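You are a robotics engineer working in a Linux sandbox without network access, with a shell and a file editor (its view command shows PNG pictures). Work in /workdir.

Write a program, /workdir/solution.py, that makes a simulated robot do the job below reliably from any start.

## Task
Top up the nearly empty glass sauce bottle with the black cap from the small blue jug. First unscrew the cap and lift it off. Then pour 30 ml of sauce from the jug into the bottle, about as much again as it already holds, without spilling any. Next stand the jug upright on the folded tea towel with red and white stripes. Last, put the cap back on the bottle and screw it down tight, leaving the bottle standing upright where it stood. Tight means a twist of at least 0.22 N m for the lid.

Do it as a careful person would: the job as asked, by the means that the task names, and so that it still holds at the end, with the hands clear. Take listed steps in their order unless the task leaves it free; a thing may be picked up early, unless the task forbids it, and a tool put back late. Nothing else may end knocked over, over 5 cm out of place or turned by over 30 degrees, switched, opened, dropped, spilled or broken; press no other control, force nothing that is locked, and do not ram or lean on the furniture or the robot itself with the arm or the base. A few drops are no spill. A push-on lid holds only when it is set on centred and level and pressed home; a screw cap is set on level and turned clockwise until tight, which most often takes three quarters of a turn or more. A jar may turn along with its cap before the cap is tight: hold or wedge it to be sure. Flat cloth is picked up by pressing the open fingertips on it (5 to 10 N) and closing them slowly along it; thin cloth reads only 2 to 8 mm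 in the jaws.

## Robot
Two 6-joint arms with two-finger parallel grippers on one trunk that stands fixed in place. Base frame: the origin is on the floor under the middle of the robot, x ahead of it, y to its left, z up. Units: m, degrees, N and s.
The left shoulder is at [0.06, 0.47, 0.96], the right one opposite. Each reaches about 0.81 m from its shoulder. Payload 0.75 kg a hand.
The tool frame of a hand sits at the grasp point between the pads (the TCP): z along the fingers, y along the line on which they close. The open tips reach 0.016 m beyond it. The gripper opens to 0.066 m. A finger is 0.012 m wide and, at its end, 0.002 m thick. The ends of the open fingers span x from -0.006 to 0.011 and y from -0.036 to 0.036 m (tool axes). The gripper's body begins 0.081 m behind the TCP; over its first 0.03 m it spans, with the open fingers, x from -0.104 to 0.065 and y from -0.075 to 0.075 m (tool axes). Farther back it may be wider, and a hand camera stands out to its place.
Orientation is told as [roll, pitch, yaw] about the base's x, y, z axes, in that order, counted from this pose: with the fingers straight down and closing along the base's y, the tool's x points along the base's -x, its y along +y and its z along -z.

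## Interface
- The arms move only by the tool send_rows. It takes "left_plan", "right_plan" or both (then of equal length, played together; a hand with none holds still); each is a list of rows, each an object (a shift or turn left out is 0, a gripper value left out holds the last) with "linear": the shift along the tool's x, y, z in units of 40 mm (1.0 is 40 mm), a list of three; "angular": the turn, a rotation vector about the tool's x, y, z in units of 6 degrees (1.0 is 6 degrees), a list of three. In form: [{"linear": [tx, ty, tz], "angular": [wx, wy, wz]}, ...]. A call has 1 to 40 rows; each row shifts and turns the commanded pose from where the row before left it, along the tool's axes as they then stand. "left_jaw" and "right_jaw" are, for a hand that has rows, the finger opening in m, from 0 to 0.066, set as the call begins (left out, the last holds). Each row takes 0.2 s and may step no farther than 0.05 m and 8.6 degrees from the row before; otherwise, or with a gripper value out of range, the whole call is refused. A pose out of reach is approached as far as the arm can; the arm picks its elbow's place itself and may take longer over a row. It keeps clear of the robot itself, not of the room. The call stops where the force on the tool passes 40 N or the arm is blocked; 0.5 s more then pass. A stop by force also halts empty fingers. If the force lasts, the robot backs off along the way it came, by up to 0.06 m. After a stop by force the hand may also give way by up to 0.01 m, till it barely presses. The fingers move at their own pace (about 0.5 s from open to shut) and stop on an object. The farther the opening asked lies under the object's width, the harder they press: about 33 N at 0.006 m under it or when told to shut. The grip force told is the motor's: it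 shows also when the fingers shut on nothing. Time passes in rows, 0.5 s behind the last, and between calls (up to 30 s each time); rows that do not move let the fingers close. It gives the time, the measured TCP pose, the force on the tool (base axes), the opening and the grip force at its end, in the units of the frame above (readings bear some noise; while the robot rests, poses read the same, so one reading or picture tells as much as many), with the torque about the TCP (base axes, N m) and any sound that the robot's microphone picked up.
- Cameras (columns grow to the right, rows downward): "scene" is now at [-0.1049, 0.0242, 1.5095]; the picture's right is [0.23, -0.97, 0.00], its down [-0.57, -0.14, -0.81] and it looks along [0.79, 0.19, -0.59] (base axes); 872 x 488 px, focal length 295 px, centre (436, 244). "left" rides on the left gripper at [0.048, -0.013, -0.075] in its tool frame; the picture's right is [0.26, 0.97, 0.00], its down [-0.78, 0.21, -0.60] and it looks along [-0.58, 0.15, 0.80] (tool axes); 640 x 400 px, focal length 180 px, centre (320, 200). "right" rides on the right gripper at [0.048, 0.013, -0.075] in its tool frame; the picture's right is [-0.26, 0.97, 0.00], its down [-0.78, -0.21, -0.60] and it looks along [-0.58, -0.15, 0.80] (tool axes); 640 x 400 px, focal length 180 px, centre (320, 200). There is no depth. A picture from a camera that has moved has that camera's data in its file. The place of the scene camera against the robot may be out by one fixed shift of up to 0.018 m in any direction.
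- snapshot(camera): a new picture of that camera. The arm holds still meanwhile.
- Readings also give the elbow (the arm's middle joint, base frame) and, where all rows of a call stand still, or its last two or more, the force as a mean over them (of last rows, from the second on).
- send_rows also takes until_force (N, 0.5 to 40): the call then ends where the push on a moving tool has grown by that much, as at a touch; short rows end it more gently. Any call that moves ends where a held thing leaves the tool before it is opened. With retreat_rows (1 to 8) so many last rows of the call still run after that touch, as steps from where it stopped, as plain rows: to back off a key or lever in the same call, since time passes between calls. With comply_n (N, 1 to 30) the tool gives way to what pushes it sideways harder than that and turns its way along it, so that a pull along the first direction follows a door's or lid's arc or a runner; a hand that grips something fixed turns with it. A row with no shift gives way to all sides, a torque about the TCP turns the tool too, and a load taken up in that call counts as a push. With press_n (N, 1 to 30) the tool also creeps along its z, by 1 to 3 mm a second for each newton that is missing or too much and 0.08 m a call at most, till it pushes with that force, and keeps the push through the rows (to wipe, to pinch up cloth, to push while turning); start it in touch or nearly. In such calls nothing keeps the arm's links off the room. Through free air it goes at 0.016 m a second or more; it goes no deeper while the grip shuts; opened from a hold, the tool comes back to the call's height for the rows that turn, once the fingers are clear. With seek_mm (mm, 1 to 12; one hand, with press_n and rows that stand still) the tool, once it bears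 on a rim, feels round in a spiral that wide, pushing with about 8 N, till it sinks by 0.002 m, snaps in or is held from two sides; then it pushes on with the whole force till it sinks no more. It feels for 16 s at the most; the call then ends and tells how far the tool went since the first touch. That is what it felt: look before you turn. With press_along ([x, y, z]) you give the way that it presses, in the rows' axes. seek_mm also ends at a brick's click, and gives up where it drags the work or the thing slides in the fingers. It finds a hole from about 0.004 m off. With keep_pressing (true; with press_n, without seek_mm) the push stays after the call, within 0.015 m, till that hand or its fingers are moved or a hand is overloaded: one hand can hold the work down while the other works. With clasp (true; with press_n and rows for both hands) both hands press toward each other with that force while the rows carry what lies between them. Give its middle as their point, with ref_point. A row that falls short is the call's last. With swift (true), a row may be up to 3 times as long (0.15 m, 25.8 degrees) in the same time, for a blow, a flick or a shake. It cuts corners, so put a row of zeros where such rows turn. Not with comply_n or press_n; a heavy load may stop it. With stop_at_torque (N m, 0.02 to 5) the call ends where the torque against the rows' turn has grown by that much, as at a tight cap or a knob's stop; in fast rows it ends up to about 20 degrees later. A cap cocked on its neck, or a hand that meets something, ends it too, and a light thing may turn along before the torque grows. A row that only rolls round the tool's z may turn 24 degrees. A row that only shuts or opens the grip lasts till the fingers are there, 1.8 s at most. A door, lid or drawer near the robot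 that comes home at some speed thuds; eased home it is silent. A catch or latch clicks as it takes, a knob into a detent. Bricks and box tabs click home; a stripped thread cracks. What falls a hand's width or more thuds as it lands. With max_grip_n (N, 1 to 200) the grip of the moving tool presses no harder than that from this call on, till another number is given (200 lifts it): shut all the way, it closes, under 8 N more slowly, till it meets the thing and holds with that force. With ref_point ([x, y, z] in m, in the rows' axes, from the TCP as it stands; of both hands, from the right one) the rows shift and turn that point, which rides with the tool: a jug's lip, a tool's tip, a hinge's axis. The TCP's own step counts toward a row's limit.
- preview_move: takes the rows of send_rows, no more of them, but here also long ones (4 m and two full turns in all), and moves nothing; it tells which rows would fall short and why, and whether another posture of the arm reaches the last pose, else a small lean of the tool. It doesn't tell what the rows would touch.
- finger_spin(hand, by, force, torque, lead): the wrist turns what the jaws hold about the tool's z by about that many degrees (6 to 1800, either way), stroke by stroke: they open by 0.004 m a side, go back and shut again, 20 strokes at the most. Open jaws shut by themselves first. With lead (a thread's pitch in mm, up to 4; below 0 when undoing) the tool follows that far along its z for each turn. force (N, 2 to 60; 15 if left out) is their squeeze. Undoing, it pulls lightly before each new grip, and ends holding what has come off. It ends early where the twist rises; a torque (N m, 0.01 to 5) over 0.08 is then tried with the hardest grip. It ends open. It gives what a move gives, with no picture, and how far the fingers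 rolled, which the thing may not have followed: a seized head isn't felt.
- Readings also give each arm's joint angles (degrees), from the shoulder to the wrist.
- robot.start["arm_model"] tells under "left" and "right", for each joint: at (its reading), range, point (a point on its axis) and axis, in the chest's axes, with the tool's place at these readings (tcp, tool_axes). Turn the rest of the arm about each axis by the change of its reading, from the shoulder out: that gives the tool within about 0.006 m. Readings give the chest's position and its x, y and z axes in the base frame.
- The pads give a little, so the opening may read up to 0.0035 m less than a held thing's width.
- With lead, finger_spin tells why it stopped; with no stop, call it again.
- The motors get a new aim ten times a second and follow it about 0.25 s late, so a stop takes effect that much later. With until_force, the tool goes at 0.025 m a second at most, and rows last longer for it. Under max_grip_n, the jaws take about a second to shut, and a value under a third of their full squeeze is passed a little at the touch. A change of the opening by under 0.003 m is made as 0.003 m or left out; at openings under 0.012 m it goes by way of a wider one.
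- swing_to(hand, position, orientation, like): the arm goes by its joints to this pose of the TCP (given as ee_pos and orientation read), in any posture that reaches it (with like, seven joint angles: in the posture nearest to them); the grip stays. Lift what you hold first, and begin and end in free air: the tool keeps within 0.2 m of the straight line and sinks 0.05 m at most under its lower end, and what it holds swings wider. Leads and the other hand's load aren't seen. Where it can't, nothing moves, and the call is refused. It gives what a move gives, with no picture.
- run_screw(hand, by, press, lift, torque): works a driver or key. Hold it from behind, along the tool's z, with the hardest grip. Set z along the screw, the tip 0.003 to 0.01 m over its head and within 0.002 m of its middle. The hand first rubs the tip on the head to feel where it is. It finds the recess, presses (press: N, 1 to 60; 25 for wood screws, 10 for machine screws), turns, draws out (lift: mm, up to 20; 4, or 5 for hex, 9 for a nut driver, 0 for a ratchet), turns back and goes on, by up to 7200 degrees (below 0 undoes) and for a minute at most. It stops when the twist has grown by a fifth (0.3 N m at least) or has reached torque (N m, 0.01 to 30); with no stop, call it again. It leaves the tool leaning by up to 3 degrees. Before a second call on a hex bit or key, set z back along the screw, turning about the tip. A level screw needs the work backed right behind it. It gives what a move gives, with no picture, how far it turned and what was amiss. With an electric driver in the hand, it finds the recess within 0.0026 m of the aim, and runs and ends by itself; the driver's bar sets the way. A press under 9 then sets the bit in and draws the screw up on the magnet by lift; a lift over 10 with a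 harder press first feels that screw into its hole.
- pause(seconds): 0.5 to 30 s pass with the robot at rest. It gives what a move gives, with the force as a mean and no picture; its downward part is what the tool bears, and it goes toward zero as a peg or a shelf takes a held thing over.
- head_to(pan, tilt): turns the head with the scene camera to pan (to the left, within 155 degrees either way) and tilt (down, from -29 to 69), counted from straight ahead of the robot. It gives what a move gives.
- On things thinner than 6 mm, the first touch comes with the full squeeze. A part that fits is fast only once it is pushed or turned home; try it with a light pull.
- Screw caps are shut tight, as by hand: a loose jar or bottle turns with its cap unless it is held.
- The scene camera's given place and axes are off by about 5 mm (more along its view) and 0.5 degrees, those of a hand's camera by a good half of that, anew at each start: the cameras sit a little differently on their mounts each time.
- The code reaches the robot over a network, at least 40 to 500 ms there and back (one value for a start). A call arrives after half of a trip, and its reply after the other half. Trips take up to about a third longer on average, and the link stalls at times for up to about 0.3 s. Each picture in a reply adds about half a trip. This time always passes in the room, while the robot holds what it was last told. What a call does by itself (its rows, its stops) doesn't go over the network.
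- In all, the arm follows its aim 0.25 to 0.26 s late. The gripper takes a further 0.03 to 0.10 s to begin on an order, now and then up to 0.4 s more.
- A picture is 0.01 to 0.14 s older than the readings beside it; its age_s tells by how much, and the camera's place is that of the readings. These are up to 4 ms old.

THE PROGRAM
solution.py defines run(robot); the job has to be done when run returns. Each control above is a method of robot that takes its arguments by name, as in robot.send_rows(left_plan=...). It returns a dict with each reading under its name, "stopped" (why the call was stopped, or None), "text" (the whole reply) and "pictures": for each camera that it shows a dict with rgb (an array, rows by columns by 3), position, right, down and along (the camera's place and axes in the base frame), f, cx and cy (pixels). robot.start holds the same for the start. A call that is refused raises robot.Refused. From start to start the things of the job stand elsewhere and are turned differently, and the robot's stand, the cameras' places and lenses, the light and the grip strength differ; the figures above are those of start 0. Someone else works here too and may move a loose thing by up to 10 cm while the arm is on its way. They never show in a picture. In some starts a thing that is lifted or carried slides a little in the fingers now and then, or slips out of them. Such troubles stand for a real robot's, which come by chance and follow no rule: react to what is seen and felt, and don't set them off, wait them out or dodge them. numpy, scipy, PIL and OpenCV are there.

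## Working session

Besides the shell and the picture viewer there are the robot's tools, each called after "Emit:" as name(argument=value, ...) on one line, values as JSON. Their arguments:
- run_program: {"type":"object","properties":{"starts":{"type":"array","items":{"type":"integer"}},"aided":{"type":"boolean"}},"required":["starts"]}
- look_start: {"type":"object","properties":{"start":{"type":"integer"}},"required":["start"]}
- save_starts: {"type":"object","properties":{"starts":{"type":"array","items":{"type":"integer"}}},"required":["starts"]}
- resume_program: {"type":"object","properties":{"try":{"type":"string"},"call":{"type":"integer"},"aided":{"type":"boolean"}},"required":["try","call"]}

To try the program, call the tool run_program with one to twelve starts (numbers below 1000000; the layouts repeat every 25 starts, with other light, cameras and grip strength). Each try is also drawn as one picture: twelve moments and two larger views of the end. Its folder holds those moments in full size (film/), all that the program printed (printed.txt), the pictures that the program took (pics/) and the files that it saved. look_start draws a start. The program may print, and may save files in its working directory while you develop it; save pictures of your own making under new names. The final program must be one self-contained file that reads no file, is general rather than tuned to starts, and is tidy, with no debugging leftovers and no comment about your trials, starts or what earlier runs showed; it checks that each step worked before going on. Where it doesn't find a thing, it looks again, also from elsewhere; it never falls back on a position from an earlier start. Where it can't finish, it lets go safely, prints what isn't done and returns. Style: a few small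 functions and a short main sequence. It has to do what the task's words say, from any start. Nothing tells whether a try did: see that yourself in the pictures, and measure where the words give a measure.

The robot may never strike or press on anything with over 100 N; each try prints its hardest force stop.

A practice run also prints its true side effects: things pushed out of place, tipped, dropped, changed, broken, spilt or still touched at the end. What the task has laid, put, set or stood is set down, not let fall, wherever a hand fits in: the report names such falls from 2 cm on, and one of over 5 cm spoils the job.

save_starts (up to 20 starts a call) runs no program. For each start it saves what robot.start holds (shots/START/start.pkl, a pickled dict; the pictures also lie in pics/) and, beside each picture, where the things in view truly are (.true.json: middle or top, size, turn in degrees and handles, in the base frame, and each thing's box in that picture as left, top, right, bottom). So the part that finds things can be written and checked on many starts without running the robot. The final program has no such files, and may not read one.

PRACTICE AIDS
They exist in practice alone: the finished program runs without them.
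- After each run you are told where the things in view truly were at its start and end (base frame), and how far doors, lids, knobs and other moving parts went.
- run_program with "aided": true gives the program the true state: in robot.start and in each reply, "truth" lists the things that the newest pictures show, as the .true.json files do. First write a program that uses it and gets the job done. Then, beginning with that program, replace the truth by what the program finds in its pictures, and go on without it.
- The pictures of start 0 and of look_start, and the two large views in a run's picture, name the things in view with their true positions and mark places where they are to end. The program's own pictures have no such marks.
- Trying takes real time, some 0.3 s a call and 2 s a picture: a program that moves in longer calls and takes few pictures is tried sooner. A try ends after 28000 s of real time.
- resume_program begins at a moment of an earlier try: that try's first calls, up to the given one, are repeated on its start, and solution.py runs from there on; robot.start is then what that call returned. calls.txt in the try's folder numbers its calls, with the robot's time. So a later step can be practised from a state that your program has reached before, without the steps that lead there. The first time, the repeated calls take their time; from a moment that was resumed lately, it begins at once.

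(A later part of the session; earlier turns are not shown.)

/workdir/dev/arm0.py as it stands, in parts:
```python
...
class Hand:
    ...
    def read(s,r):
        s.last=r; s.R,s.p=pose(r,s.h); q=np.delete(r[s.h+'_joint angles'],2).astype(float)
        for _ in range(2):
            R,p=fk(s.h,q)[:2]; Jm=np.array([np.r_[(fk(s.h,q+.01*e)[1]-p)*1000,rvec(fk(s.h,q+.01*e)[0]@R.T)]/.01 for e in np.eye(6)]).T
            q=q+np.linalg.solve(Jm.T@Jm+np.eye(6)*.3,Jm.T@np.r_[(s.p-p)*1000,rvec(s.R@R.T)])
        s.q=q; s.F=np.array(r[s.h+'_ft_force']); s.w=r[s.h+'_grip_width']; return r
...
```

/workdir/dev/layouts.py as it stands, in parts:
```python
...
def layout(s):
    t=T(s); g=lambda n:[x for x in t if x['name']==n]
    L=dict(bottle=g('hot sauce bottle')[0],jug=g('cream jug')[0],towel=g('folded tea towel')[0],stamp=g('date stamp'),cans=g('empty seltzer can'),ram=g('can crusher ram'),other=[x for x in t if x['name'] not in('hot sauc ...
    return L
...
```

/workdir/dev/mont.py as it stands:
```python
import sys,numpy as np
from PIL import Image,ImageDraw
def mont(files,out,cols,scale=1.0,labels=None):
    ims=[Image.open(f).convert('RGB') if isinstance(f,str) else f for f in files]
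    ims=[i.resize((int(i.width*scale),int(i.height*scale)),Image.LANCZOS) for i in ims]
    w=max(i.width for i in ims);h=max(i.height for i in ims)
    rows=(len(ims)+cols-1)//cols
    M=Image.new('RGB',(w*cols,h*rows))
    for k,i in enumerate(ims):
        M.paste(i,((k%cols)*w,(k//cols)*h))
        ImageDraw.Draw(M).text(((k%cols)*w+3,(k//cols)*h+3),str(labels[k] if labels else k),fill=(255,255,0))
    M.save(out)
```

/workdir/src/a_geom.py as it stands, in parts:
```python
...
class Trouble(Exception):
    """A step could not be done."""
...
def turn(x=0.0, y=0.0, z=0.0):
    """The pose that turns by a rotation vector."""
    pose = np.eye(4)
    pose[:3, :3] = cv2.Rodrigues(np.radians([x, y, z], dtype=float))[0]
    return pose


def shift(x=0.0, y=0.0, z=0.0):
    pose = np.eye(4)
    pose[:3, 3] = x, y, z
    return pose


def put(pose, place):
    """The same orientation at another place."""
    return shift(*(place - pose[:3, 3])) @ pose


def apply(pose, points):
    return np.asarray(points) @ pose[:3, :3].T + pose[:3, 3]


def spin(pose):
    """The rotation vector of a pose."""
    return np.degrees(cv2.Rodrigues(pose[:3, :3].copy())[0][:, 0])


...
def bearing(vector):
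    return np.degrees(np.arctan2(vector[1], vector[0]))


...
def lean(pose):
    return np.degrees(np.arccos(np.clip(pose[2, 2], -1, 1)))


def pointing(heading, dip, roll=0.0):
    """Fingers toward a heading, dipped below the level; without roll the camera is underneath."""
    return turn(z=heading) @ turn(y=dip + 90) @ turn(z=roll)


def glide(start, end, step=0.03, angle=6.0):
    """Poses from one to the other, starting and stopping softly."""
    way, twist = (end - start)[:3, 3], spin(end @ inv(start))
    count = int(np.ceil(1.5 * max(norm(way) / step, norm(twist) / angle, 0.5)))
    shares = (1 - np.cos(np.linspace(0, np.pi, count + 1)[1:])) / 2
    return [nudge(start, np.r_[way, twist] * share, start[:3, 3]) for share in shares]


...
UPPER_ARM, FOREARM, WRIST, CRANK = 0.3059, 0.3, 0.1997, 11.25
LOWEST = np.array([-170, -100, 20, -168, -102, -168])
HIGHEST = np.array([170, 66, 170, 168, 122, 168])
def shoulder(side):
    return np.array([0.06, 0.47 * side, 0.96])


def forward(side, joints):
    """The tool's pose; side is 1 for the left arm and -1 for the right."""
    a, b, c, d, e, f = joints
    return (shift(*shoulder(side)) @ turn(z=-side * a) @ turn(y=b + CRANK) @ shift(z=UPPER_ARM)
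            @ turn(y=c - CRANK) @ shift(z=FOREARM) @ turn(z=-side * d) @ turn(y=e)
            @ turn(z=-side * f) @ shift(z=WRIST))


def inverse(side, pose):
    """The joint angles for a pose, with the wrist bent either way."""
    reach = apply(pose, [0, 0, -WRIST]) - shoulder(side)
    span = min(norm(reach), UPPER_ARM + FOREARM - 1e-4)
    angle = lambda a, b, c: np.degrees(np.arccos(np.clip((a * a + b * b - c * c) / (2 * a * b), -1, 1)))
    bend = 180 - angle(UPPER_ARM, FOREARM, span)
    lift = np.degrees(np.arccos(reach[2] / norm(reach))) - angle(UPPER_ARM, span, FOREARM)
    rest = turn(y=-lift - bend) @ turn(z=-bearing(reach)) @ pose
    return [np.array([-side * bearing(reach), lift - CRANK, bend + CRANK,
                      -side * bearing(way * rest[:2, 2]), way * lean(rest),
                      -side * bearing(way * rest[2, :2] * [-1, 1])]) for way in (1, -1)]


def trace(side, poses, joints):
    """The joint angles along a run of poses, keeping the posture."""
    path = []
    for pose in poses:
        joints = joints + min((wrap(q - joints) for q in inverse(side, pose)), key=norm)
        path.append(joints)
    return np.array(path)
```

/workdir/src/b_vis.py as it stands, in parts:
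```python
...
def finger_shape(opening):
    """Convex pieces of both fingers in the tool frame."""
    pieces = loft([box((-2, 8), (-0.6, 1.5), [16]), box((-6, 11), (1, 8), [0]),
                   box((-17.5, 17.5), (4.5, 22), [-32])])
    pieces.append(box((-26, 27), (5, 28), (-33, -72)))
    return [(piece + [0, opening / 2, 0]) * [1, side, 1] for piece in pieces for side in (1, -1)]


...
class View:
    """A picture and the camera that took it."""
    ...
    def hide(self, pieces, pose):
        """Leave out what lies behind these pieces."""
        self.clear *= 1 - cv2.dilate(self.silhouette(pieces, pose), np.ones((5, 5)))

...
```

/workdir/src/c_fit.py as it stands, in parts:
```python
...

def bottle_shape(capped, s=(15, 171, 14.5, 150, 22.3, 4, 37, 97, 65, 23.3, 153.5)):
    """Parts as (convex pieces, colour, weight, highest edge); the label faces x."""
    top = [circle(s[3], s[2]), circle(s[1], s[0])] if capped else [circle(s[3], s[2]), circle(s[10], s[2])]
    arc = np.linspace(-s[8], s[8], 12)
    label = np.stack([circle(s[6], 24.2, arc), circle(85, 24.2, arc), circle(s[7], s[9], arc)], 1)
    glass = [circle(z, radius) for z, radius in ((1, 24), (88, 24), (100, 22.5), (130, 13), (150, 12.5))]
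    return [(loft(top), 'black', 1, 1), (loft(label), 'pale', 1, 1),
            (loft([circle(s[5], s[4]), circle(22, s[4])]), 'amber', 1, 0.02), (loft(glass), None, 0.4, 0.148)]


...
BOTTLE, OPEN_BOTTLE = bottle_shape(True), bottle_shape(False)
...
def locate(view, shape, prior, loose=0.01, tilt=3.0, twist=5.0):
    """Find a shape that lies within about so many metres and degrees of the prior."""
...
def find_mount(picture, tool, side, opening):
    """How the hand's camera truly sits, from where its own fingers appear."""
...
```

View /workdir/start0/pics/000_scene.png

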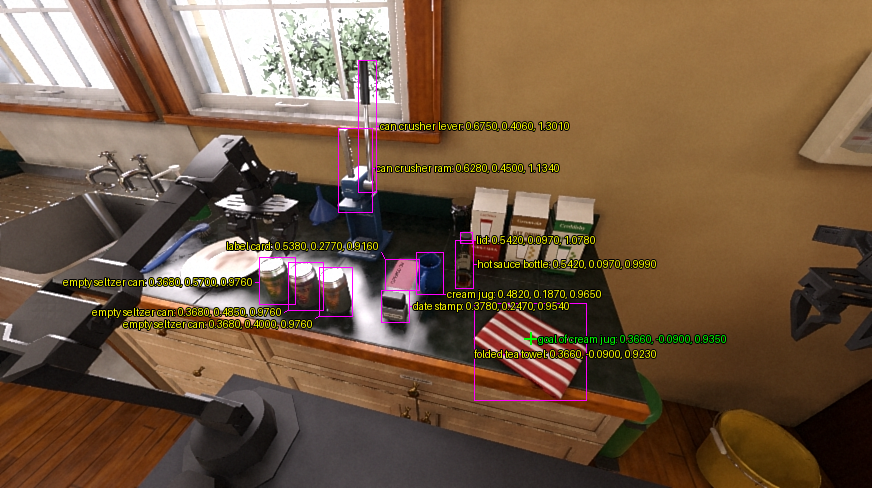

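```bash
cd /workdir/dev; python layouts.py | head -20; python - <<'E'
import sys; sys.path.insert(0,'.')
from layouts import *
for s in range(25):
    L=layout(s); b,j,t=L['bottle'],L['jug'],L['towel']
    print(s,'B',b['centre'][:2],b['yaw'],'J',j['centre'][:2],j['yaw'],'T',t['centre'][:2],t['yaw'],'dR',round(np.hypot(b['centre'][0]-.06,b['centre'][1]+.47),2),'dL',round(np.hypot(b['centre'][0]-.06,b['centre'][1]-.47),2),'bj',round(np.hypot(*np.subtract(b['centre'],j['centre'])[:2]),2))
E
```

```text
2 dirty plate [0.458, 0.78, 0.927] [0.25, 0.25, 0.024]
4 dirty plate [0.458, 0.78, 0.927] [0.25, 0.25, 0.024]
10 dirty plate [0.458, 0.68, 0.927] [0.25, 0.25, 0.024]
10 empty carton [0.7, -0.33, 1.032] [0.095, 0.095, 0.235]
12 dirty plate [0.458, 0.78, 0.927] [0.25, 0.25, 0.024]
14 dirty plate [0.458, 0.78, 0.927] [0.25, 0.25, 0.024]
18 dirty plate [0.458, 0.78, 0.927] [0.25, 0.25, 0.024]
24 dirty plate [0.458, 0.78, 0.927] [0.25, 0.25, 0.024]
0 B [0.542, 0.097] 124.0 J [0.482, 0.187] 180.0 T [0.366, -0.09] 151.0 dR 0.74 dL 0.61 bj 0.11
1 B [0.551, 0.11] -127.0 J [0.482, 0.248] 180.0 T [0.448, -0.057] 110.0 dR 0.76 dL 0.61 bj 0.15
2 B [0.401, -0.003] -9.0 J [0.508, 0.11] -179.0 T [0.545, -0.206] 176.0 dR 0.58 dL 0.58 bj 0.16
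3 B [0.571, 0.138] -119.0 J [0.34, 0.187] -86.0 T [0.401, -0.012] -97.0 dR 0.79 dL 0.61 bj 0.24
4 B [0.434, 0.073] -60.0 J [0.534, 0.097] 86.0 T [0.495, -0.242] -133.0 dR 0.66 dL 0.55 bj 0.1
5 B [0.604, 0.152] 116.0 J [0.534, 0.272] 164.0 T [0.444, -0.07] -155.0 dR 0.83 dL 0.63 bj 0.14
6 B [0.535, 0.164] -133.0 J [0.388, 0.109] -27.0 T [0.518, -0.088] -88.0 dR 0.79 dL 0.57 bj 0.16
7 B [0.509, 0.033] 35.0 J [0.511, 0.155] -178.0 T [0.465, -0.129] -87.0 dR 0.67 dL 0.63 bj 0.12
8 B [0.44, 0.062] -133.0 J [0.554, 0.107] -171.0 T [0.514, -0.104] -3.0 dR 0.65 dL 0.56 bj 0.12
9 B [0.5, 0.049] -45.0 J [0.597, 0.158] -4.0 T [0.49, -0.158] 109.0 dR 0.68 dL 0.61 bj 0.15
10 B [0.462, 0.099] 10.0 J [0.618, 0.07] 106.0 T [0.487, -0.292] 123.0 dR 0.7 dL 0.55 bj 0.16
11 B [0.629, 0.234] -123.0 J [0.438, 0.229] -109.0 T [0.415, -0.01] 144.0 dR 0.91 dL 0.62 bj 0.19
12 B [0.402, 0.006] -4.0 J [0.482, 0.174] 180.0 T [0.354, -0.166] -152.0 dR 0.59 dL 0.58 bj 0.19
13 B [0.565, 0.098] 76.0 J [0.46, 0.242] 176.0 T [0.503, -0.097] -44.0 dR 0.76 dL 0.63 bj 0.18
14 B [0.421, 0.061] -27.0 J [0.572, 0.136] -166.0 T [0.515, -0.14] 0.0 dR 0.64 dL 0.55 bj 0.17
15 B [0.41, 0.089] -124.0 J [0.571, 0.165] 176.0 T [0.408, -0.101] -141.0 dR 0.66 dL 0.52 bj 0.18
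16 B [0.602, 0.052] 175.0 J [0.48, 0.193] 105.0 T [0.395, -0.091] -84.0 dR 0.75 dL 0.68 bj 0.19
17 B [0.417, -0.056] 61.0 J [0.482, 0.088] 180.0 T [0.48, -0.192] -90.0 dR 0.55 dL 0.64 bj 0.16
18 B [0.532, -0.046] -28.0 J [0.571, 0.088] 173.0 T [0.463, -0.252] 129.0 dR 0.63 dL 0.7 bj 0.14
19 B [0.359, 0.035] 102.0 J [0.53, 0.115] -147.0 T [0.355, -0.142] 73.0 dR 0.59 dL 0.53 bj 0.19
20 B [0.608, 0.151] 154.0 J [0.461, 0.188] 137.0 T [0.53, -0.072] 142.0 dR 0.83 dL 0.63 bj 0.15
21 B [0.659, 0.287] 18.0 J [0.533, 0.287] 148.0 T [0.426, 0.033] -108.0 dR 0.97 dL 0.63 bj 0.13
22 B [0.496, 0.06] -7.0 J [0.39, 0.189] 1.0 T [0.486, -0.118] -17.0 dR 0.69 dL 0.6 bj 0.17
23 B [0.42, -0.002] 60.0 J [0.393, 0.13] -180.0 T [0.396, -0.195] 77.0 dR 0.59 dL 0.59 bj 0.13
24 B [0.46, 0.027] -148.0 J [0.482, 0.135] -180.0 T [0.356, -0.157] 66.0 dR 0.64 dL 0.6 bj 0.11
```

View /tmp/a.png

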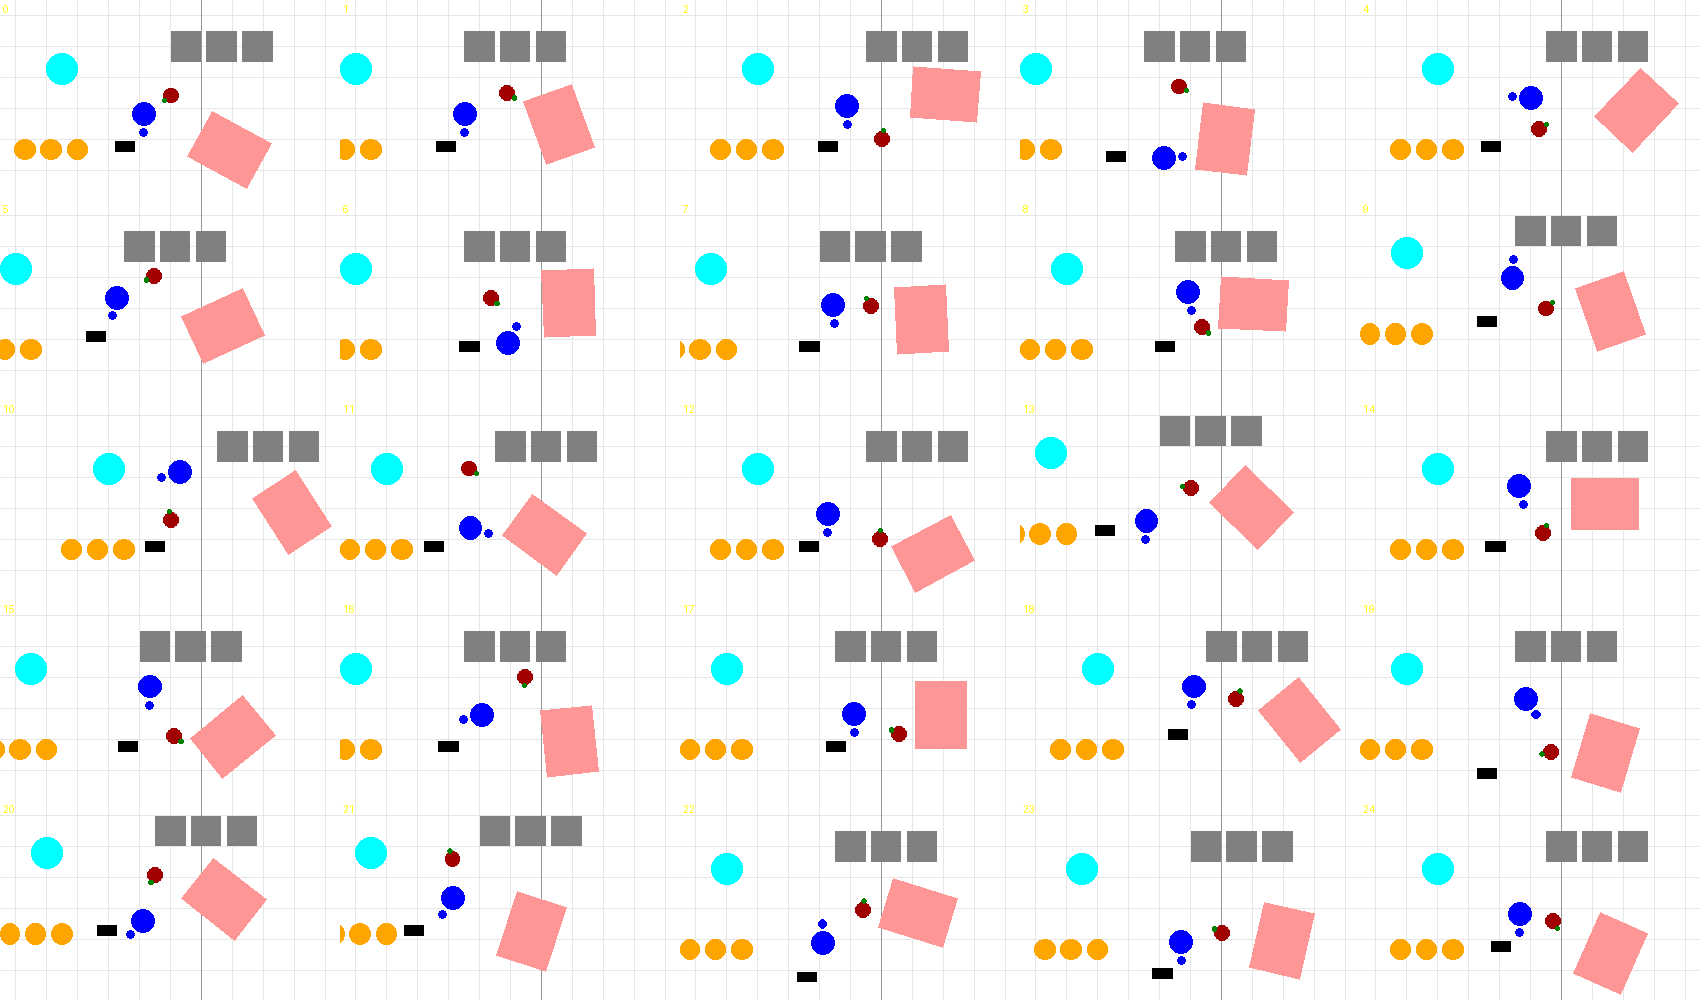

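```bash
cd /workdir; cat dev/e6.py; for r in 008_start0 008_start6 009_start32 009_start7; do echo == $r; cut -c1-220 runs/$r/printed.txt | grep -v '^  go' | head -24; done
```

```text
def run(robot):
    A=Hand(robot,'left');B=Hand(robot,'right')
    t=thing(robot.start,'cream jug'); pj=np.array(t['centre'])-[0,0,.05]; Rj=rot([0,0,t['yaw']+180])
    m=int(np.argmin([abs(robot.start['head pan, tilt'][0]-x) for x in PANS]))
    pit,pt,al,jaw=MODES[m]
    print('MODE',MODES[m])
    def tgt(back): R=Rj@rot([0,al,0])@aim(-90,pit); return R,pj+Rj@pt-R[:,2]*back
    R,p=tgt(.10); A.swing(R,p+[0,0,.03],flip=False)
    for back in (.09,.05):
        A.go(*tgt(back),n=1); Rj,pj,q=fit_jug(A.look(),Rj,pj); print('jug',pj.round(4),rvec(Rj).round(1),round(q,2))
    A.go(*tgt(.035),jaw=jaw); A.go(*tgt(-.002),step=.008,n=1); A.look(); A.grip(0); print(A.last['left_grasp_force'])
    def rep(tag):
        t=thing(A.last,'cream jug'); Rr=A.R@Rh
        print(tag,'w',A.w,'true',t['centre'],t['yaw'],t['tilt'],'read',(A.p+A.R@(ph+Rh[:,2]*.05)).round(3),round(np.degrees(np.arccos(Rr[2,2])),1))
    Rh,ph=A.R.T@Rj,A.R.T@(pj-A.p); rep('shut')
    global VERB; VERB=False
    A.go(A.R,A.p+[0,0,.02],n=1,step=.008); rep('lift')
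    A.go(A.R,A.p+[0,0,.04],n=1); rep('lift'); A.look()
    LIP=np.array([.0385,0,.1]); W=np.array([.42,.13,1.1]); az=45
    def pp(tilt):
        Rj=rot([0,0,az])@rot([0,tilt,0]); R=Rj@Rh.T; return R,W-Rj@LIP-R@ph
    A.go(*pp(0),n=1); rep('there')
    B.swing(aim(80,40),[.38,-.12,1.15]); B.go(aim(80,38),[.40,-.03,1.08],n=1)
    for tilt in range(10,90,5):
        if tilt<30 and tilt%10: continue
        try: A.go(*pp(tilt),n=1,turn=3); rep(tilt)
        except RuntimeError as e: print(e); break
        if tilt>=40: B.look()
    print(A.q); A.look()
== 008_start0
MODE (45, [0, 0, 0.085], 0, 0)
jug [0.4972 0.1764 0.9236] [ 0.1 -0.1 -2.3] 0.99
jug [0.4982 0.1777 0.9224] [ 0.  -1.9 -2.1] 0.99
32.8
shut w 0.0606 true [0.482, 0.188, 0.965] -180.0 0 read [0.497 0.178 0.972] 1.9 [ 11.6 -12.6  -0.8]
STOP stopped in row 6 (left hand): the held thing left the tool; the commanded pose is now the measured one
lift w 0.0 true [0.482, 0.19, 0.965] -179.0 0 read [0.497 0.177 1.035] 2.0 [1.3 0.9 0.4]
there w 0.0 true [0.482, 0.19, 0.965] -179.0 0 read [0.381 0.138 1.049] 0.2 [15.  -8.4  3.1]
10 w 0.0 true [0.482, 0.19, 0.965] -179.0 0 read [0.38  0.146 1.058] 10.0 [-12.6   8.1  -7.2]
20 w 0.0 true [0.482, 0.19, 0.965] -179.0 0 read [0.38  0.153 1.066] 20.0 [15.4 -9.9  7.6]
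30 w 0.0 true [0.482, 0.19, 0.965] -179.0 0 read [0.381 0.158 1.075] 29.8 [ 12.8 -12.4   6.7]
35 w 0.0 true [0.482, 0.19, 0.965] -179.0 0 read [0.381 0.16  1.08 ] 35.0 [ 3.5 -3.5  7.5]
40 w 0.0 true [0.482, 0.19, 0.965] -179.0 0 read [0.379 0.161 1.087] 40.0 [-15.   15.5 -14.1]
45 w 0.0 true [0.482, 0.19, 0.965] -179.0 0 read [0.38  0.163 1.092] 44.8 [-16.9  17.3 -15.7]
== 008_start6
MODE (50, [0, 0, 0.085], 180, 0)
jug [0.3776 0.143  0.9079] [  1.5  -6.3 152.9] 0.95
jug [0.3783 0.1412 0.9066] [  1.8  -6.2 150.7] 0.94
32.9
shut w 0.0624 true [0.388, 0.11, 0.965] -27.0 0 read [0.378 0.137 0.956] 4.7 [ 3.3 -5.1  0. ]
lift w 0.0624 true [0.391, 0.112, 1.026] -27.0 0 read [0.379 0.137 1.016] 4.9 [  2.4  -0.6 -14. ]
there w 0.0624 true [0.418, 0.047, 1.063] -41.0 4 read [0.408 0.073 1.051] 0.3 [ 12.  -12.6   0.2]
10 w 0.0622 true [0.42, 0.042, 1.073] -42.0 8 read [0.414 0.068 1.057] 10.4 [ 13.3 -16.2   0.7]
20 w 0.062 true [0.418, 0.039, 1.084] -43.0 7 read [0.418 0.063 1.068] 20.4 [ 10.8 -14.6  -0.9]
30 w 0.0616 true [0.408, 0.032, 1.087] -46.0 10 read [0.42  0.058 1.078] 30.6 [-0.3 -0.5  0.1]
35 w 0.0616 true [0.409, 0.038, 1.077] -45.0 10 read [0.423 0.058 1.081] 34.9 [ 2.3 -3.9 -7.7]
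40 w 0.0614 true [0.411, 0.039, 1.077] -45.0 10 read [0.423 0.056 1.085] 39.7 [-11.8   9.6  -8.8]
45 w 0.0612 true [0.413, 0.039, 1.083] -45.0 10 read [0.424 0.055 1.092] 45.4 [  0.7   0.8 -12.1]
50 w 0.061 true [0.413, 0.04, 1.085] -45.0 8 read [0.425 0.055 1.098] 50.3 [-8.  11.6 -5. ]
55 w 0.0608 true [0.414, 0.041, 1.088] -45.0 7 read [0.425 0.056 1.102] 55.0 [ 2.  -0.4  2.9]
60 w 0.0606 true [0.412, 0.04, 1.092] -46.0 7 read [0.424 0.055 1.108] 59.9 [ 1.  -1.6  4.3]
65 w 0.0604 true [0.413, 0.041, 1.094] -46.0 6 read [0.425 0.056 1.111] 64.8 [ 10.6 -13.3 -11.4]
70 w 0.0602 true [0.408, 0.041, 1.101] -47.0 6 read [0.42  0.057 1.12 ] 70.2 [ 1.1 -2.2  5. ]
75 w 0.0602 true [0.41, 0.041, 1.106] -47.0 10 read [0.421 0.058 1.125] 75.1 [-9.7 10.  -1. ]
Traceback (most recent call last):
== 009_start32
MODE (35, [-0.064, 0, 0.081], 40, 0.036)
jug [0.5384 0.1537 0.9288] [-0.7 -0.1  4.8] 0.75
jug [0.5367 0.1525 0.9269] [-2.7 -0.1  6.9] 0.76
32.5
shut w 0.0088 true [0.508, 0.14, 0.968] -172.0 11 read [0.537 0.155 0.977] 2.7
lift w 0.0088 true [0.507, 0.14, 0.983] -172.0 10 read [0.536 0.155 0.994] 2.1
lift w 0.0088 true [0.509, 0.14, 1.025] -171.0 10 read [0.537 0.155 1.037] 2.3
there w 0.0088 true [0.377, 0.073, 1.046] -135.0 9 read [0.391 0.105 1.054] 0.3
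10 w 0.0088 true [0.372, 0.065, 1.052] -136.0 14 read [0.386 0.098 1.056] 10.5
20 w 0.0088 true [0.367, 0.06, 1.065] -136.0 22 read [0.382 0.093 1.065] 20.7
30 w 0.0088 true [0.364, 0.057, 1.083] -137.0 30 read [0.379 0.089 1.079] 29.8
35 w 0.0088 true [0.364, 0.056, 1.087] -136.0 36 read [0.378 0.088 1.081] 35.1
40 w 0.0088 true [0.363, 0.055, 1.094] -136.0 40 read [0.377 0.086 1.086] 39.8
45 w 0.0088 true [0.364, 0.055, 1.1] -136.0 46 read [0.377 0.086 1.09 ] 45.3
50 w 0.0088 true [0.364, 0.055, 1.109] -136.0 50 read [0.376 0.085 1.097] 50.0
55 w 0.0088 true [0.363, 0.056, 1.116] -136.0 56 read [0.375 0.085 1.103] 55.7
60 w 0.0088 true [0.366, 0.059, 1.122] -135.0 60 read [0.377 0.087 1.108] 60.3
65 w 0.0085 true [0.367, 0.059, 1.132] -136.0 65 read [0.377 0.086 1.116] 65.1
70 w 0.0085 true [0.37, 0.062, 1.137] -136.0 69 read [0.379 0.088 1.12 ] 69.8
75 w 0.0085 true [0.372, 0.064, 1.143] -134.0 74 read [0.38  0.089 1.125] 74.6
80 w 0.0085 true [0.375, 0.067, 1.15] -131.0 80 read [0.382 0.091 1.13 ] 80.4
85 w 0.0085 true [0.379, 0.07, 1.152] -124.0 84 read [0.384 0.093 1.132] 85.1
[ 31.56344015   2.36328662 112.00073106 132.74117084  60.18224152
 -15.21868789]
== 009_start7
MODE (45, [-0.071, 0, 0.063], 0, 0.036)
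jug [0.5329 0.1565 0.9248] [-1.9  0.3  1.6] 0.71
jug [0.533  0.1569 0.9225] [-1.8  0.2  2.9] 0.75
26.3
shut w 0.0 true [0.502, 0.144, 0.965] -163.0 0 read [0.533 0.158 0.972] 1.8
lift w 0.0 true [0.502, 0.144, 0.965] -163.0 0 read [0.534 0.158 0.994] 1.9
lift w 0.0 true [0.502, 0.144, 0.965] -163.0 0 read [0.534 0.158 1.033] 1.8
there w 0.0 true [0.502, 0.144, 0.965] -163.0 0 read [0.393 0.102 1.051] 0.4
10 w 0.0 true [0.502, 0.144, 0.965] -163.0 0 read [0.386 0.099 1.055] 9.8
20 w 0.0 true [0.502, 0.144, 0.965] -163.0 0 read [0.383 0.093 1.067] 19.8
30 w 0.0 true [0.502, 0.144, 0.965] -163.0 0 read [0.378 0.09  1.075] 30.1
35 w 0.0 true [0.502, 0.144, 0.965] -163.0 0 read [0.378 0.088 1.081] 35.3
40 w 0.0 true [0.502, 0.144, 0.965] -163.0 0 read [0.377 0.088 1.085] 40.2
45 w 0.0 true [0.502, 0.144, 0.965] -163.0 0 read [0.375 0.086 1.09 ] 45.8
50 w 0.0 true [0.502, 0.144, 0.965] -163.0 0 read [0.374 0.086 1.096] 50.3
55 w 0.0 true [0.502, 0.144, 0.965] -163.0 0 read [0.375 0.085 1.103] 55.5
60 w 0.0 true [0.502, 0.144, 0.965] -163.0 0 read [0.376 0.085 1.108] 60.3
65 w 0.0 true [0.502, 0.144, 0.965] -163.0 0 read [0.376 0.087 1.114] 65.2
70 w 0.0 true [0.502, 0.144, 0.965] -163.0 0 read [0.377 0.088 1.118] 70.0
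75 w 0.0 true [0.502, 0.144, 0.965] -163.0 0 read [0.379 0.089 1.125] 75.3
80 w 0.0 true [0.502, 0.144, 0.965] -163.0 0 read [0.38 0.09 1.13] 80.8
85 w 0.0 true [0.502, 0.144, 0.965] -163.0 0 read [0.384 0.093 1.134] 85.4
[28.69637376  2.32915392 95.46001172 91.28372835 61.34320467 -9.15400047]
```

```bash
cd /workdir; cat dev/e4.py | head -60; for r in 006_start3 007_start3 007_start28; do echo == $r; cut -c1-200 runs/$r/printed.txt | grep -v '^  go' | head -16; done
```

```text
def run(robot):
    L=Hand(robot,'left');A=Hand(robot,'right')
    t=thing(robot.start,'cream jug'); pj=np.array(t['centre'])-[0,0,.05]; Rj=rot([0,0,t['yaw']+180])
    mode={3:0,28:1,53:2,78:3}
    m=int(np.argmin([abs(robot.start['head pan, tilt'][0]-x) for x in PANS]))
    pit,pt,phi=[(25,[0.0,0,.079],0),(30,[-.066,0,.072],0),(60,[-.052,0,.086],0),(50,[0.0,0,.079],0)][m]
    print('MODE',m)
    def tgt(back): R=Rj@aim(phi,pit); return R,pj+Rj@pt-R[:,2]*back
    R,p=tgt(.09 if pt[0]<-.01 else .12); A.swing(R,p+[0,0,.05])
    for back in ((.08,.04,.02) if pt[0]<-.01 else (.1,.06,.035)):
        A.go(*tgt(back),n=1); Rj,pj,q=fit_jug(A.look(),Rj,pj); print('jug',pj.round(4),rvec(Rj).round(1),round(q,2))
    A.go(*tgt(.025)); A.go(*tgt(0),step=.008); A.look(); A.grip(0); print(A.shot.keys(),A.shot['text'])
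    def rep(tag):
        c=A.look(); t=thing(A.shot,'cream jug') or thing(A.last,'cream jug'); R,p,q=fit(c,JUG,blue_edges,A.R@Rh,A.p+A.R@ph,sig=(.01,.01,.01,10,10,10),reaches=(20,16,12,8,6,4,3,2))
        print(tag,'w',A.w,'inhand',(A.R.T@(p+R@pt-A.p)*1000).round(1),rvec((A.R@Rh).T@R).round(1),round(q,2),'true',t['centre'],t['yaw'],t['tilt'],'read',(A.p+A.R@(ph+Rh[:,2]*.05)).round(3),{k:v for k,v in t.items() if k not in('centre','yaw','tilt','name','size','box','handles','foot_top_z')},[l for l in A.last['text'].split('\n') if 'sound' in l or 'hear' in l])
    Rh,ph=A.R.T@Rj,A.R.T@(pj-A.p); rep('shut')
    A.go(A.R,A.p+[0,0,.05],n=1); rep('lift')
    LIP=np.array([.0385,0,.1]); W=np.array([.37,-.14,1.09])
    def pp(tilt):
        Rj=rot([0,0,47])@rot([0,tilt,0]); R=Rj@Rh.T; return R,W-Rj@LIP-R@ph
    A.go(*pp(0),n=1); rep('there')
    L.swing(aim(-60,45),[.3,.0,1.15]); L.go(aim(-60,38),[.31,-.04,1.05],n=1)
    for tilt in range(10,90,5):
        if tilt<40 and tilt%10: continue
        if not ik('right',*pp(tilt+2)): break
        A.go(*pp(tilt),n=1,turn=3); L.look(); rep(tilt)
== 006_start3
MODE 0
Traceback (most recent call last):
  File "solution.py", line 231, in run
    A.go(*tgt(back),n=1); Rj,pj,q=fit_jug(A.look(),Rj,pj); print('jug',pj.round(4),rvec(Rj).round(1),round(q,2))
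                                          ~~~~~~^^
  File "solution.py", line 218, in look
    def look(s,cam=None): return s.read(s.r.snapshot(camera=cam or s.h))['pictures'][cam or s.h]
                                 ~~~~~~^^^^^^^^^^^^^^^^^^^^^^^^^^^^^^^^^
  File "solution.py", line 182, in read
    s.last=r; s.R,s.p=pose(r,s.h); q=np.delete(r[s.h+'_joint angles'],2).astype(float)
                      ~~~~^^^^^^^
  File "solution.py", line 42, in pose
== 007_start3
MODE 0
jug [0.3479 0.2005 0.9345] [ 2.4 -1.7 94.3] 0.92
jug [0.3479 0.1989 0.932 ] [ 2.8 -1.4 94.2] 0.86
jug [0.3483 0.1977 0.9301] [ 1.7 -0.4 94.8] 0.71
dict_keys(['stopped', 'text', 'taken', 'truth', 'pictures']) taken
shut w 0.063 inhand [-3.3  2.2 -3.3] [ 0.2 -1.6  1.6] 0.36 true [0.337, 0.185, 0.966] -87.0 2 read [0.349 0.197 0.98 ] {} []
lift w 0.063 inhand [-3.1  2.1 -3. ] [ 0.2 -1.8  1.9] 0.28 true [0.34, 0.186, 1.018] -87.0 2 read [0.35  0.196 1.033] {} []
STOP stopped in row 2 (right hand): the force on the tool passed its limit at 40 N (the readings are from after the stop); the commanded pose is now the measured one
there w 0.0626 inhand [-2.5  4.1 -2. ] [-2.4  0.1  6.6] 0.14 true [0.342, 0.179, 0.997] -87.0 2 read [0.352 0.192 1.013] {} []
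Traceback (most recent call last):
  File "solution.py", line 243, in run
    L.swing(aim(-60,45),[.3,.0,1.15]); L.go(aim(-60,38),[.31,-.04,1.05],n=1)
== 007_start28
MODE 1
jug [0.3462 0.2051 0.9338] [ 1.6 -2.1 94.4] 0.92
jug [0.3462 0.2031 0.9309] [ 2.  -2.  94.2] 0.83
jug [0.347 0.203 0.93 ] [ 1.6 -1.7 97.4] 0.77
dict_keys(['stopped', 'text', 'taken', 'truth', 'pictures']) taken
shut w 0.0088 inhand [ 6.5  1.9 -0.6] [-0.2 -0.3 -0.2] 0.57 true [0.341, 0.187, 0.965] -84.0 1 read [0.347 0.201 0.98 ] {} []
lift w 0.0088 inhand [ 5.9  1.8 -2.5] [-0.5  6.1  0.1] 0.64 true [0.343, 0.18, 0.993] -84.0 13 read [0.346 0.202 1.014] {} []
STOP stopped in row 2 (right hand): the force on the tool passed its limit at 40 N (the readings are from after the stop); the commanded pose is now the measured one
there w 0.0085 inhand [ 3.5  2.3 13.9] [-3.8 -0.7 -0.5] 0.21 true [0.349, 0.142, 0.98] -85.0 55 read [0.35  0.196 1.011] {} []
Traceback (most recent call last):
  File "solution.py", line 243, in run
    L.swing(aim(-60,45),[.3,.0,1.15]); L.go(aim(-60,38),[.31,-.04,1.05],n=1)
```

```bash
cd /workdir; python - <<'E'
import re
s=open('src/a_geom.py').read()
i=s.index('def inverse(')
s=s[:i]+'''def inverse(side, pose):
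    """The joint angles for a pose, with the wrist bent the way it is at rest."""
    reach = apply(pose, [0, 0, -WRIST]) - shoulder(side)
    span = min(norm(reach), UPPER_ARM + FOREARM - 1e-4)
    angle = lambda a, b, c: np.degrees(np.arccos(np.clip((a * a + b * b - c * c) / (2 * a * b), -1, 1)))
    bend = 180 - angle(UPPER_ARM, FOREARM, span)
    lift = np.degrees(np.arccos(reach[2] / norm(reach))) - angle(UPPER_ARM, span, FOREARM)
    rest = turn(y=-lift - bend) @ turn(z=-bearing(reach)) @ pose
    return np.array([-side * bearing(reach), lift - CRANK, bend + CRANK,
                     -side * bearing(rest[:2, 2]), lean(rest), -side * bearing(rest[2, :2] * [-1, 1])])


def trace(side, poses):
    return np.array([inverse(side, pose) for pose in poses])


def leeway(path):
    """The fewest degrees by which a run of joint angles stays within the joints' ranges."""
    path = np.unwrap(path, axis=0, period=360)
    return min((path - LOWEST).min(), (HIGHEST - path).min())
'''
s=s.replace("LOWEST = np.array([-170, -100, 20, -168, -102, -168])","LOWEST = np.array([-170, -100, 46, -168, 10, -168])")
open('src/a_geom.py','w').write(s)
E
cat > src/e_hand.py <<'E'
# ---------------------------------------------------------------- hands

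PLAY = np.array([0.16, 0.9, 0.4, 0.08, 0.15, 0.1])
SAG = np.array([0, 0.95, 0.4, 0, 0.2, 0])
OPEN = 0.066


def rows_between(start, end):
    count = int(max(norm((end - start)[:3, 3]) / 0.048, norm(spin(inv(start) @ end)) / 8.4)) + 1
    way, twist = (end - start)[:3, 3] / count, spin(inv(start) @ end) / count
    return [{'linear': (way @ (start @ turn(*twist * k))[:3, :3] / 0.04).tolist(), 'angular': (twist / 6).tolist()}
            for k in range(count)]


class Hand:
    """An arm with sticky joints: its aim leads by their play while it moves, and rests in the middle of it."""

    def __init__(self, robot, name, readings):
        self.robot, self.name, self.readings = robot, name, readings
        self.side = 1 if name == 'left' else -1
        self.aim, self.bias = self.pose, -SAG
        picture = robot.start['pictures'][name]
        self.mount = find_mount(picture, self.pose, self.side, self.opening)[0]
        self.eye = inv(self.pose) @ View(picture, self.mount).pose

    @property
    def pose(self):
        roll, pitch, yaw = self.readings[self.name + '_orientation']
        return shift(*self.readings[self.name + '_ee_pos']) @ turn(z=yaw) @ turn(y=pitch) @ turn(x=roll) @ turn(y=180)

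    @property
    def joints(self):
        return inverse(self.side, self.pose)

    @property
    def opening(self):
        return self.readings[self.name + '_grip_width']

    def send(self, rows, jaw=None, **options):
        """Play rows; gives why they were stopped, if they were."""
        if jaw is not None:
            options[self.name + '_jaw'] = jaw
        for first in range(0, len(rows), 40):
            self.readings.update(self.robot.send_rows(**{self.name + '_plan': rows[first:first + 40]}, **options))
            if self.readings['stopped']:
                self.aim = self.pose
                return self.readings['stopped']

    def follow(self, path, jaw=None, rest=True):
        """Go along a run of joint angles."""
        aims, way, last = [self.aim], np.zeros(6), self.joints
        for joints in path:
            moving = np.abs(joints - last) > 0.04
            way, last = np.where(moving, np.sign(joints - last), way), np.where(moving, joints, last)
            aims.append(forward(self.side, joints + self.bias + PLAY * way))
        if rest:
            aims += [aims[-1]] * 3 + [forward(self.side, path[-1] + self.bias)]
        self.aim = aims[-1]
        stopped = self.send([row for pair in zip(aims, aims[1:]) for row in rows_between(*pair)], jaw)
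        if stopped:
            raise Trouble(f'the {self.name} hand was stopped: {stopped}')

    def move(self, pose, within=0.004, step=0.03, angle=6.0, jaw=None):
        """Go straight to a pose, and correct what the friction leaves."""
        path = trace(self.side, [self.pose] + glide(self.pose, pose, step, angle))
        if leeway(path) < -8:
            raise Trouble(f'the {self.name} arm cannot go that way')
        self.follow(path[1:], jaw)
        for _ in range(3):
            if norm((pose - self.pose)[:3, 3]) < within:
                break
            self.bias = np.clip(self.bias + path[-1] - self.joints, -SAG - 1.5, -SAG + 1.5)
            self.follow(path[-1:])

    def swing(self, pose, jaw=None):
        """Go to a pose by turning the joints evenly."""
        start, end = self.joints, inverse(self.side, pose)
        shares = (1 - np.cos(np.linspace(0, np.pi, int(np.abs(end - start).max() / 4) + 4)[1:])) / 2
        self.bias = -SAG
        self.follow(start + shares[:, None] * (end - start), jaw)

    def grip(self, opening):
        self.send([{}] * 4, opening)
        return self.opening

    def look(self):
        view = View(self.robot.snapshot(camera=self.name)['pictures'][self.name], self.mount)
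        view.pose = self.pose @ self.eye
        view.hide(finger_shape(self.opening), self.pose)
        return view
E
cat > dev/t3.py <<'E'
from S import *
from itertools import product
NECK=lambda h,d:shift(z=.14)@pointing(h,d)@shift(-.003,0,-.008)
BODY=lambda h,d:shift(z=.075)@pointing(h,d)@shift(-.003,0,-.004)
best=[]
for x,y,hr,hl,dl in product((.30,.33),(.0,.04,.08,.12),(80,90,100),(-50,-60,-70,-80,-90),(45,55)):
    B=shift(x,y,1.05); r=B@BODY(hr,15); l=B@NECK(hl,dl)
    a=leeway(trace(-1,glide(r@shift(z=-.1),r)));b=leeway(trace(1,glide(l@shift(z=-.08),l)))
    best.append((min(a,b),a,b,x,y,hr,hl,dl))
for b in sorted(best)[::-1][:8]: print(np.round(b,2))
best=[]
for x,y,z,az,t in product((.30,.33),(.0,.04,.08),(1.05,),(90,105,120),(30,35,40)):
  for hr in (70,80,90,100):
    B=shift(x,y,z)@turn(z=az)@turn(y=t)@turn(z=-az); r=B@BODY(hr,15); r0=shift(.3,.04,1.05)@BODY(90,15)
    a=leeway(trace(-1,glide(r0,r))); c=B@shift(z=.171)@pointing(az+180,90); b=leeway(trace(1,glide(c@shift(z=-.06),c)))
    best.append((min(a,b),a,b,x,y,z,az,t,hr))
for t in (30,35,40):
  for b in [b for b in sorted(best)[::-1] if b[7]==t][:4]: print(np.round(b,2))
E
cd dev; python t3.py
```

```text
[ 32.77  33.63  32.77   0.3    0.08 100.   -60.    45.  ]
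[ 32.14  33.63  32.14   0.3    0.08 100.   -50.    45.  ]
[ 31.55  33.63  31.55   0.3    0.08 100.   -70.    45.  ]
[ 28.46  33.63  28.46   0.3    0.08 100.   -80.    45.  ]
[ 27.67  27.67  29.55   0.33   0.08 100.   -60.    45.  ]
[ 27.67  27.67  29.49   0.33   0.08 100.   -50.    45.  ]
[ 27.64  27.67  27.64   0.33   0.08 100.   -70.    45.  ]
[ 26.97  26.97  29.55   0.33   0.08  90.   -60.    45.  ]
[ 21.09  24.76  21.09   0.3    0.04   1.05 120.    30.    90.  ]
[ 18.99  18.99  27.71   0.3    0.08   1.05 120.    30.    80.  ]
[ 18.94  18.94  21.09   0.3    0.04   1.05 120.    30.    80.  ]
[ 18.68  22.21  18.68   0.3    0.04   1.05 105.    30.    80.  ]
[ 25.19  25.19  27.38   0.3    0.     1.05 120.    35.    90.  ]
[ 24.51  24.51  27.38   0.3    0.     1.05 120.    35.   100.  ]
[ 24.46  25.85  24.46   0.33   0.     1.05 120.    35.    90.  ]
[ 23.23  23.23  24.64   0.3    0.     1.05 105.    35.    80.  ]
[ 25.1   25.1   38.95   0.3    0.     1.05 120.    40.    90.  ]
[ 24.26  24.26  36.57   0.33   0.     1.05 120.    40.    90.  ]
[ 23.1   23.1   37.05   0.3    0.     1.05 105.    40.    80.  ]
[ 21.9   21.9   36.57   0.33   0.     1.05 120.    40.    80.  ]
```

```bash
cd /workdir; python - <<'E'
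s=open('src/c_fit.py').read()
s=s.replace("s=(15, 171, 14.5, 150, 22.3, 4, 37, 97, 65, 23.3, 153.5)","s=(15, 171, 14.5, 151, 22.3, 4, 37, 91, 65, 23.9, 154)")
open('src/c_fit.py','w').write(s)
E
cat > dev/dbg.py <<'E'

np.set_printoptions(suppress=True,linewidth=200,precision=4)
import pickle
def thing(r,name):
    l=[x for x in r.get('truth',[]) if x['name']==name and x['centre'][0]<.78]
    return l[0] if l else None
def tell(r,*names):
    for n in names:
        t=thing(r,n); print('   TRUE',n,t and {k:v for k,v in t.items() if k not in('name','size','box','handles','foot_top_z')})
def heard(r): return [l for l in r['text'].split('\n') if not any(l.startswith(k) for k in ('left_','right_','clock','chest','head'))]
def pr(T): return f'{(T[:3,3]*1000).round(1)} {spin(T).round(1)}'
E
cat > dev/f1.py <<'E'

def axis_frame(pose):
    """The same axis and foot, without the turn about that axis."""
    sideways = np.cross([0, 0, 1], pose[:3, 2])
    return put(turn(*sideways / (norm(sideways) + 1e-9) * lean(pose)), pose[:3, 3])
NECK=lambda h,d:shift(z=.14)@pointing(h,d)@shift(-.003,0,-.008)
BODY=lambda h,d:shift(z=.075)@pointing(h,d)@shift(-.003,0,-.004)
SHOTS=[]
def sight(hand,shape,guess,loose,tilt,twist,tag=''):
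    v=hand.look(); T,q=locate(v,shape,guess,loose,tilt,twist)
    print(tag,hand.name,'q',round(q,2),'moved',((apply(T,[0,0,.15])-apply(guess,[0,0,.15]))*1000).round(1),spin(T@inv(guess)).round(1))
    SHOTS.append(dict(tag=tag,name=hand.name,rgb=v.rgb.astype(np.uint8),cam=v.pose,f=v.focal,c=v.centre,tool=hand.pose,opening=hand.opening,T=T,q=q,truth=hand.readings.get('truth'))); pickle.dump(SHOTS,open('shots.pkl','wb'))
    return T
def run(robot):
    R_=dict(robot.start); L,R=Hand(robot,'left',R_),Hand(robot,'right',R_)
    t=thing(R_,'hot sauce bottle'); B=shift(*t['centre'][:2],.915)@turn(z=t['yaw']-90)
    g=NECK(bearing(B[:3,3]-shoulder(1)),45)
    L.swing(axis_frame(B)@g@shift(z=-.12))
    for back,lo,ti in ((.11,.04,6),(.06,.01,3),(.035,.005,2)):
        L.move(axis_frame(B)@g@shift(z=-back)); B=sight(L,BOTTLE,B,lo,ti,20,'pick')
    L.move(axis_frame(B)@g,.0015,step=.01); B=sight(L,BOTTLE,B,.004,2,10,'at'); print('grip',L.grip(0)); tell(R_,'hot sauce bottle')
    H=inv(L.pose)@B
    L.move(shift(z=.135)@L.pose); B=sight(L,BOTTLE,L.pose@H,.006,5,10,'lifted'); H=inv(L.pose)@B; tell(R_,'hot sauce bottle')
    L.move(shift(.30,.06,1.05)@NECK(-65,45)); B=sight(L,BOTTLE,L.pose@H,.006,5,10,'station'); tell(R_,'hot sauce bottle')
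    g=BODY(92,15); R.swing(axis_frame(B)@g@shift(z=-.14))
    for back,lo,ti in ((.12,.05,8),(.06,.01,3),(.04,.005,2)):
        R.move(axis_frame(B)@g@shift(z=-back)); B=sight(R,BOTTLE,B,lo,ti,20,'take')
    R.move(axis_frame(B)@g,.0015,step=.01); B=sight(R,BOTTLE,B,.004,2,10,'at'); print('grip',R.grip(0),R_['left_ft_force'],R_['right_ft_force']); tell(R_,'hot sauce bottle')
    L.grip(OPEN); L.move(L.pose@shift(z=-.09)); B=sight(R,BOTTLE,B,.006,4,10,'held'); H=inv(R.pose)@B; print('H',pr(H)); tell(R_,'hot sauce bottle')
    S=shift(.30,.04,1.05)@turn(z=120)@turn(y=30)@turn(z=-120)
    g=shift(z=.171)@pointing(-60,90)@shift(-.003,0,-.003)
    L.move(S@g@shift(z=-.09)); R.move(S@inv(axis_frame(B))@R.pose); B=sight(R,BOTTLE,R.pose@H,.004,3,10,'tilted'); print('H',pr(inv(R.pose)@B)); tell(R_,'hot sauce bottle')
    for back,lo,ti in ((.09,.05,8),(.045,.01,3),(.022,.005,2)):
        L.move(axis_frame(B)@g@shift(z=-back)); B=sight(L,BOTTLE,B,lo,ti,20,'cap')
    L.move(axis_frame(B)@g,.001,step=.01); B=sight(L,BOTTLE,B,.004,2,10,'at'); print('cap in tool',pr(inv(L.pose)@B@shift(z=.171)),L.joints.round(0))
    print('grip',L.grip(0),R_['left_ft_force'],R_['right_ft_force']); tell(R_,'hot sauce bottle','lid')
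    sight(L,BOTTLE,B,.004,2,10,'shut')
    for k in range(3):
        R_.update(robot.finger_spin(hand='left',by=-540,force=30,lead=-3,torque=1.0)); print(heard(R_),L.opening,L.joints.round(0),pr(inv(L.pose)@B@shift(z=.171))); tell(R_,'hot sauce bottle','lid')
        R.look(); L.look()
        if L.opening<.033: break
    L.aim=L.pose
    L.move(L.pose@shift(z=-.03)); R.look(); L.look(); tell(R_,'hot sauce bottle','lid')
    L.move(L.pose@shift(-.03,0,0)); L.look(); robot.snapshot(camera='scene')
E
cat src/a_geom.py src/b_vis.py src/c_fit.py src/e_hand.py dev/dbg.py dev/f1.py > solution.py; python -c "import solution"
```

```text
(no output)
```

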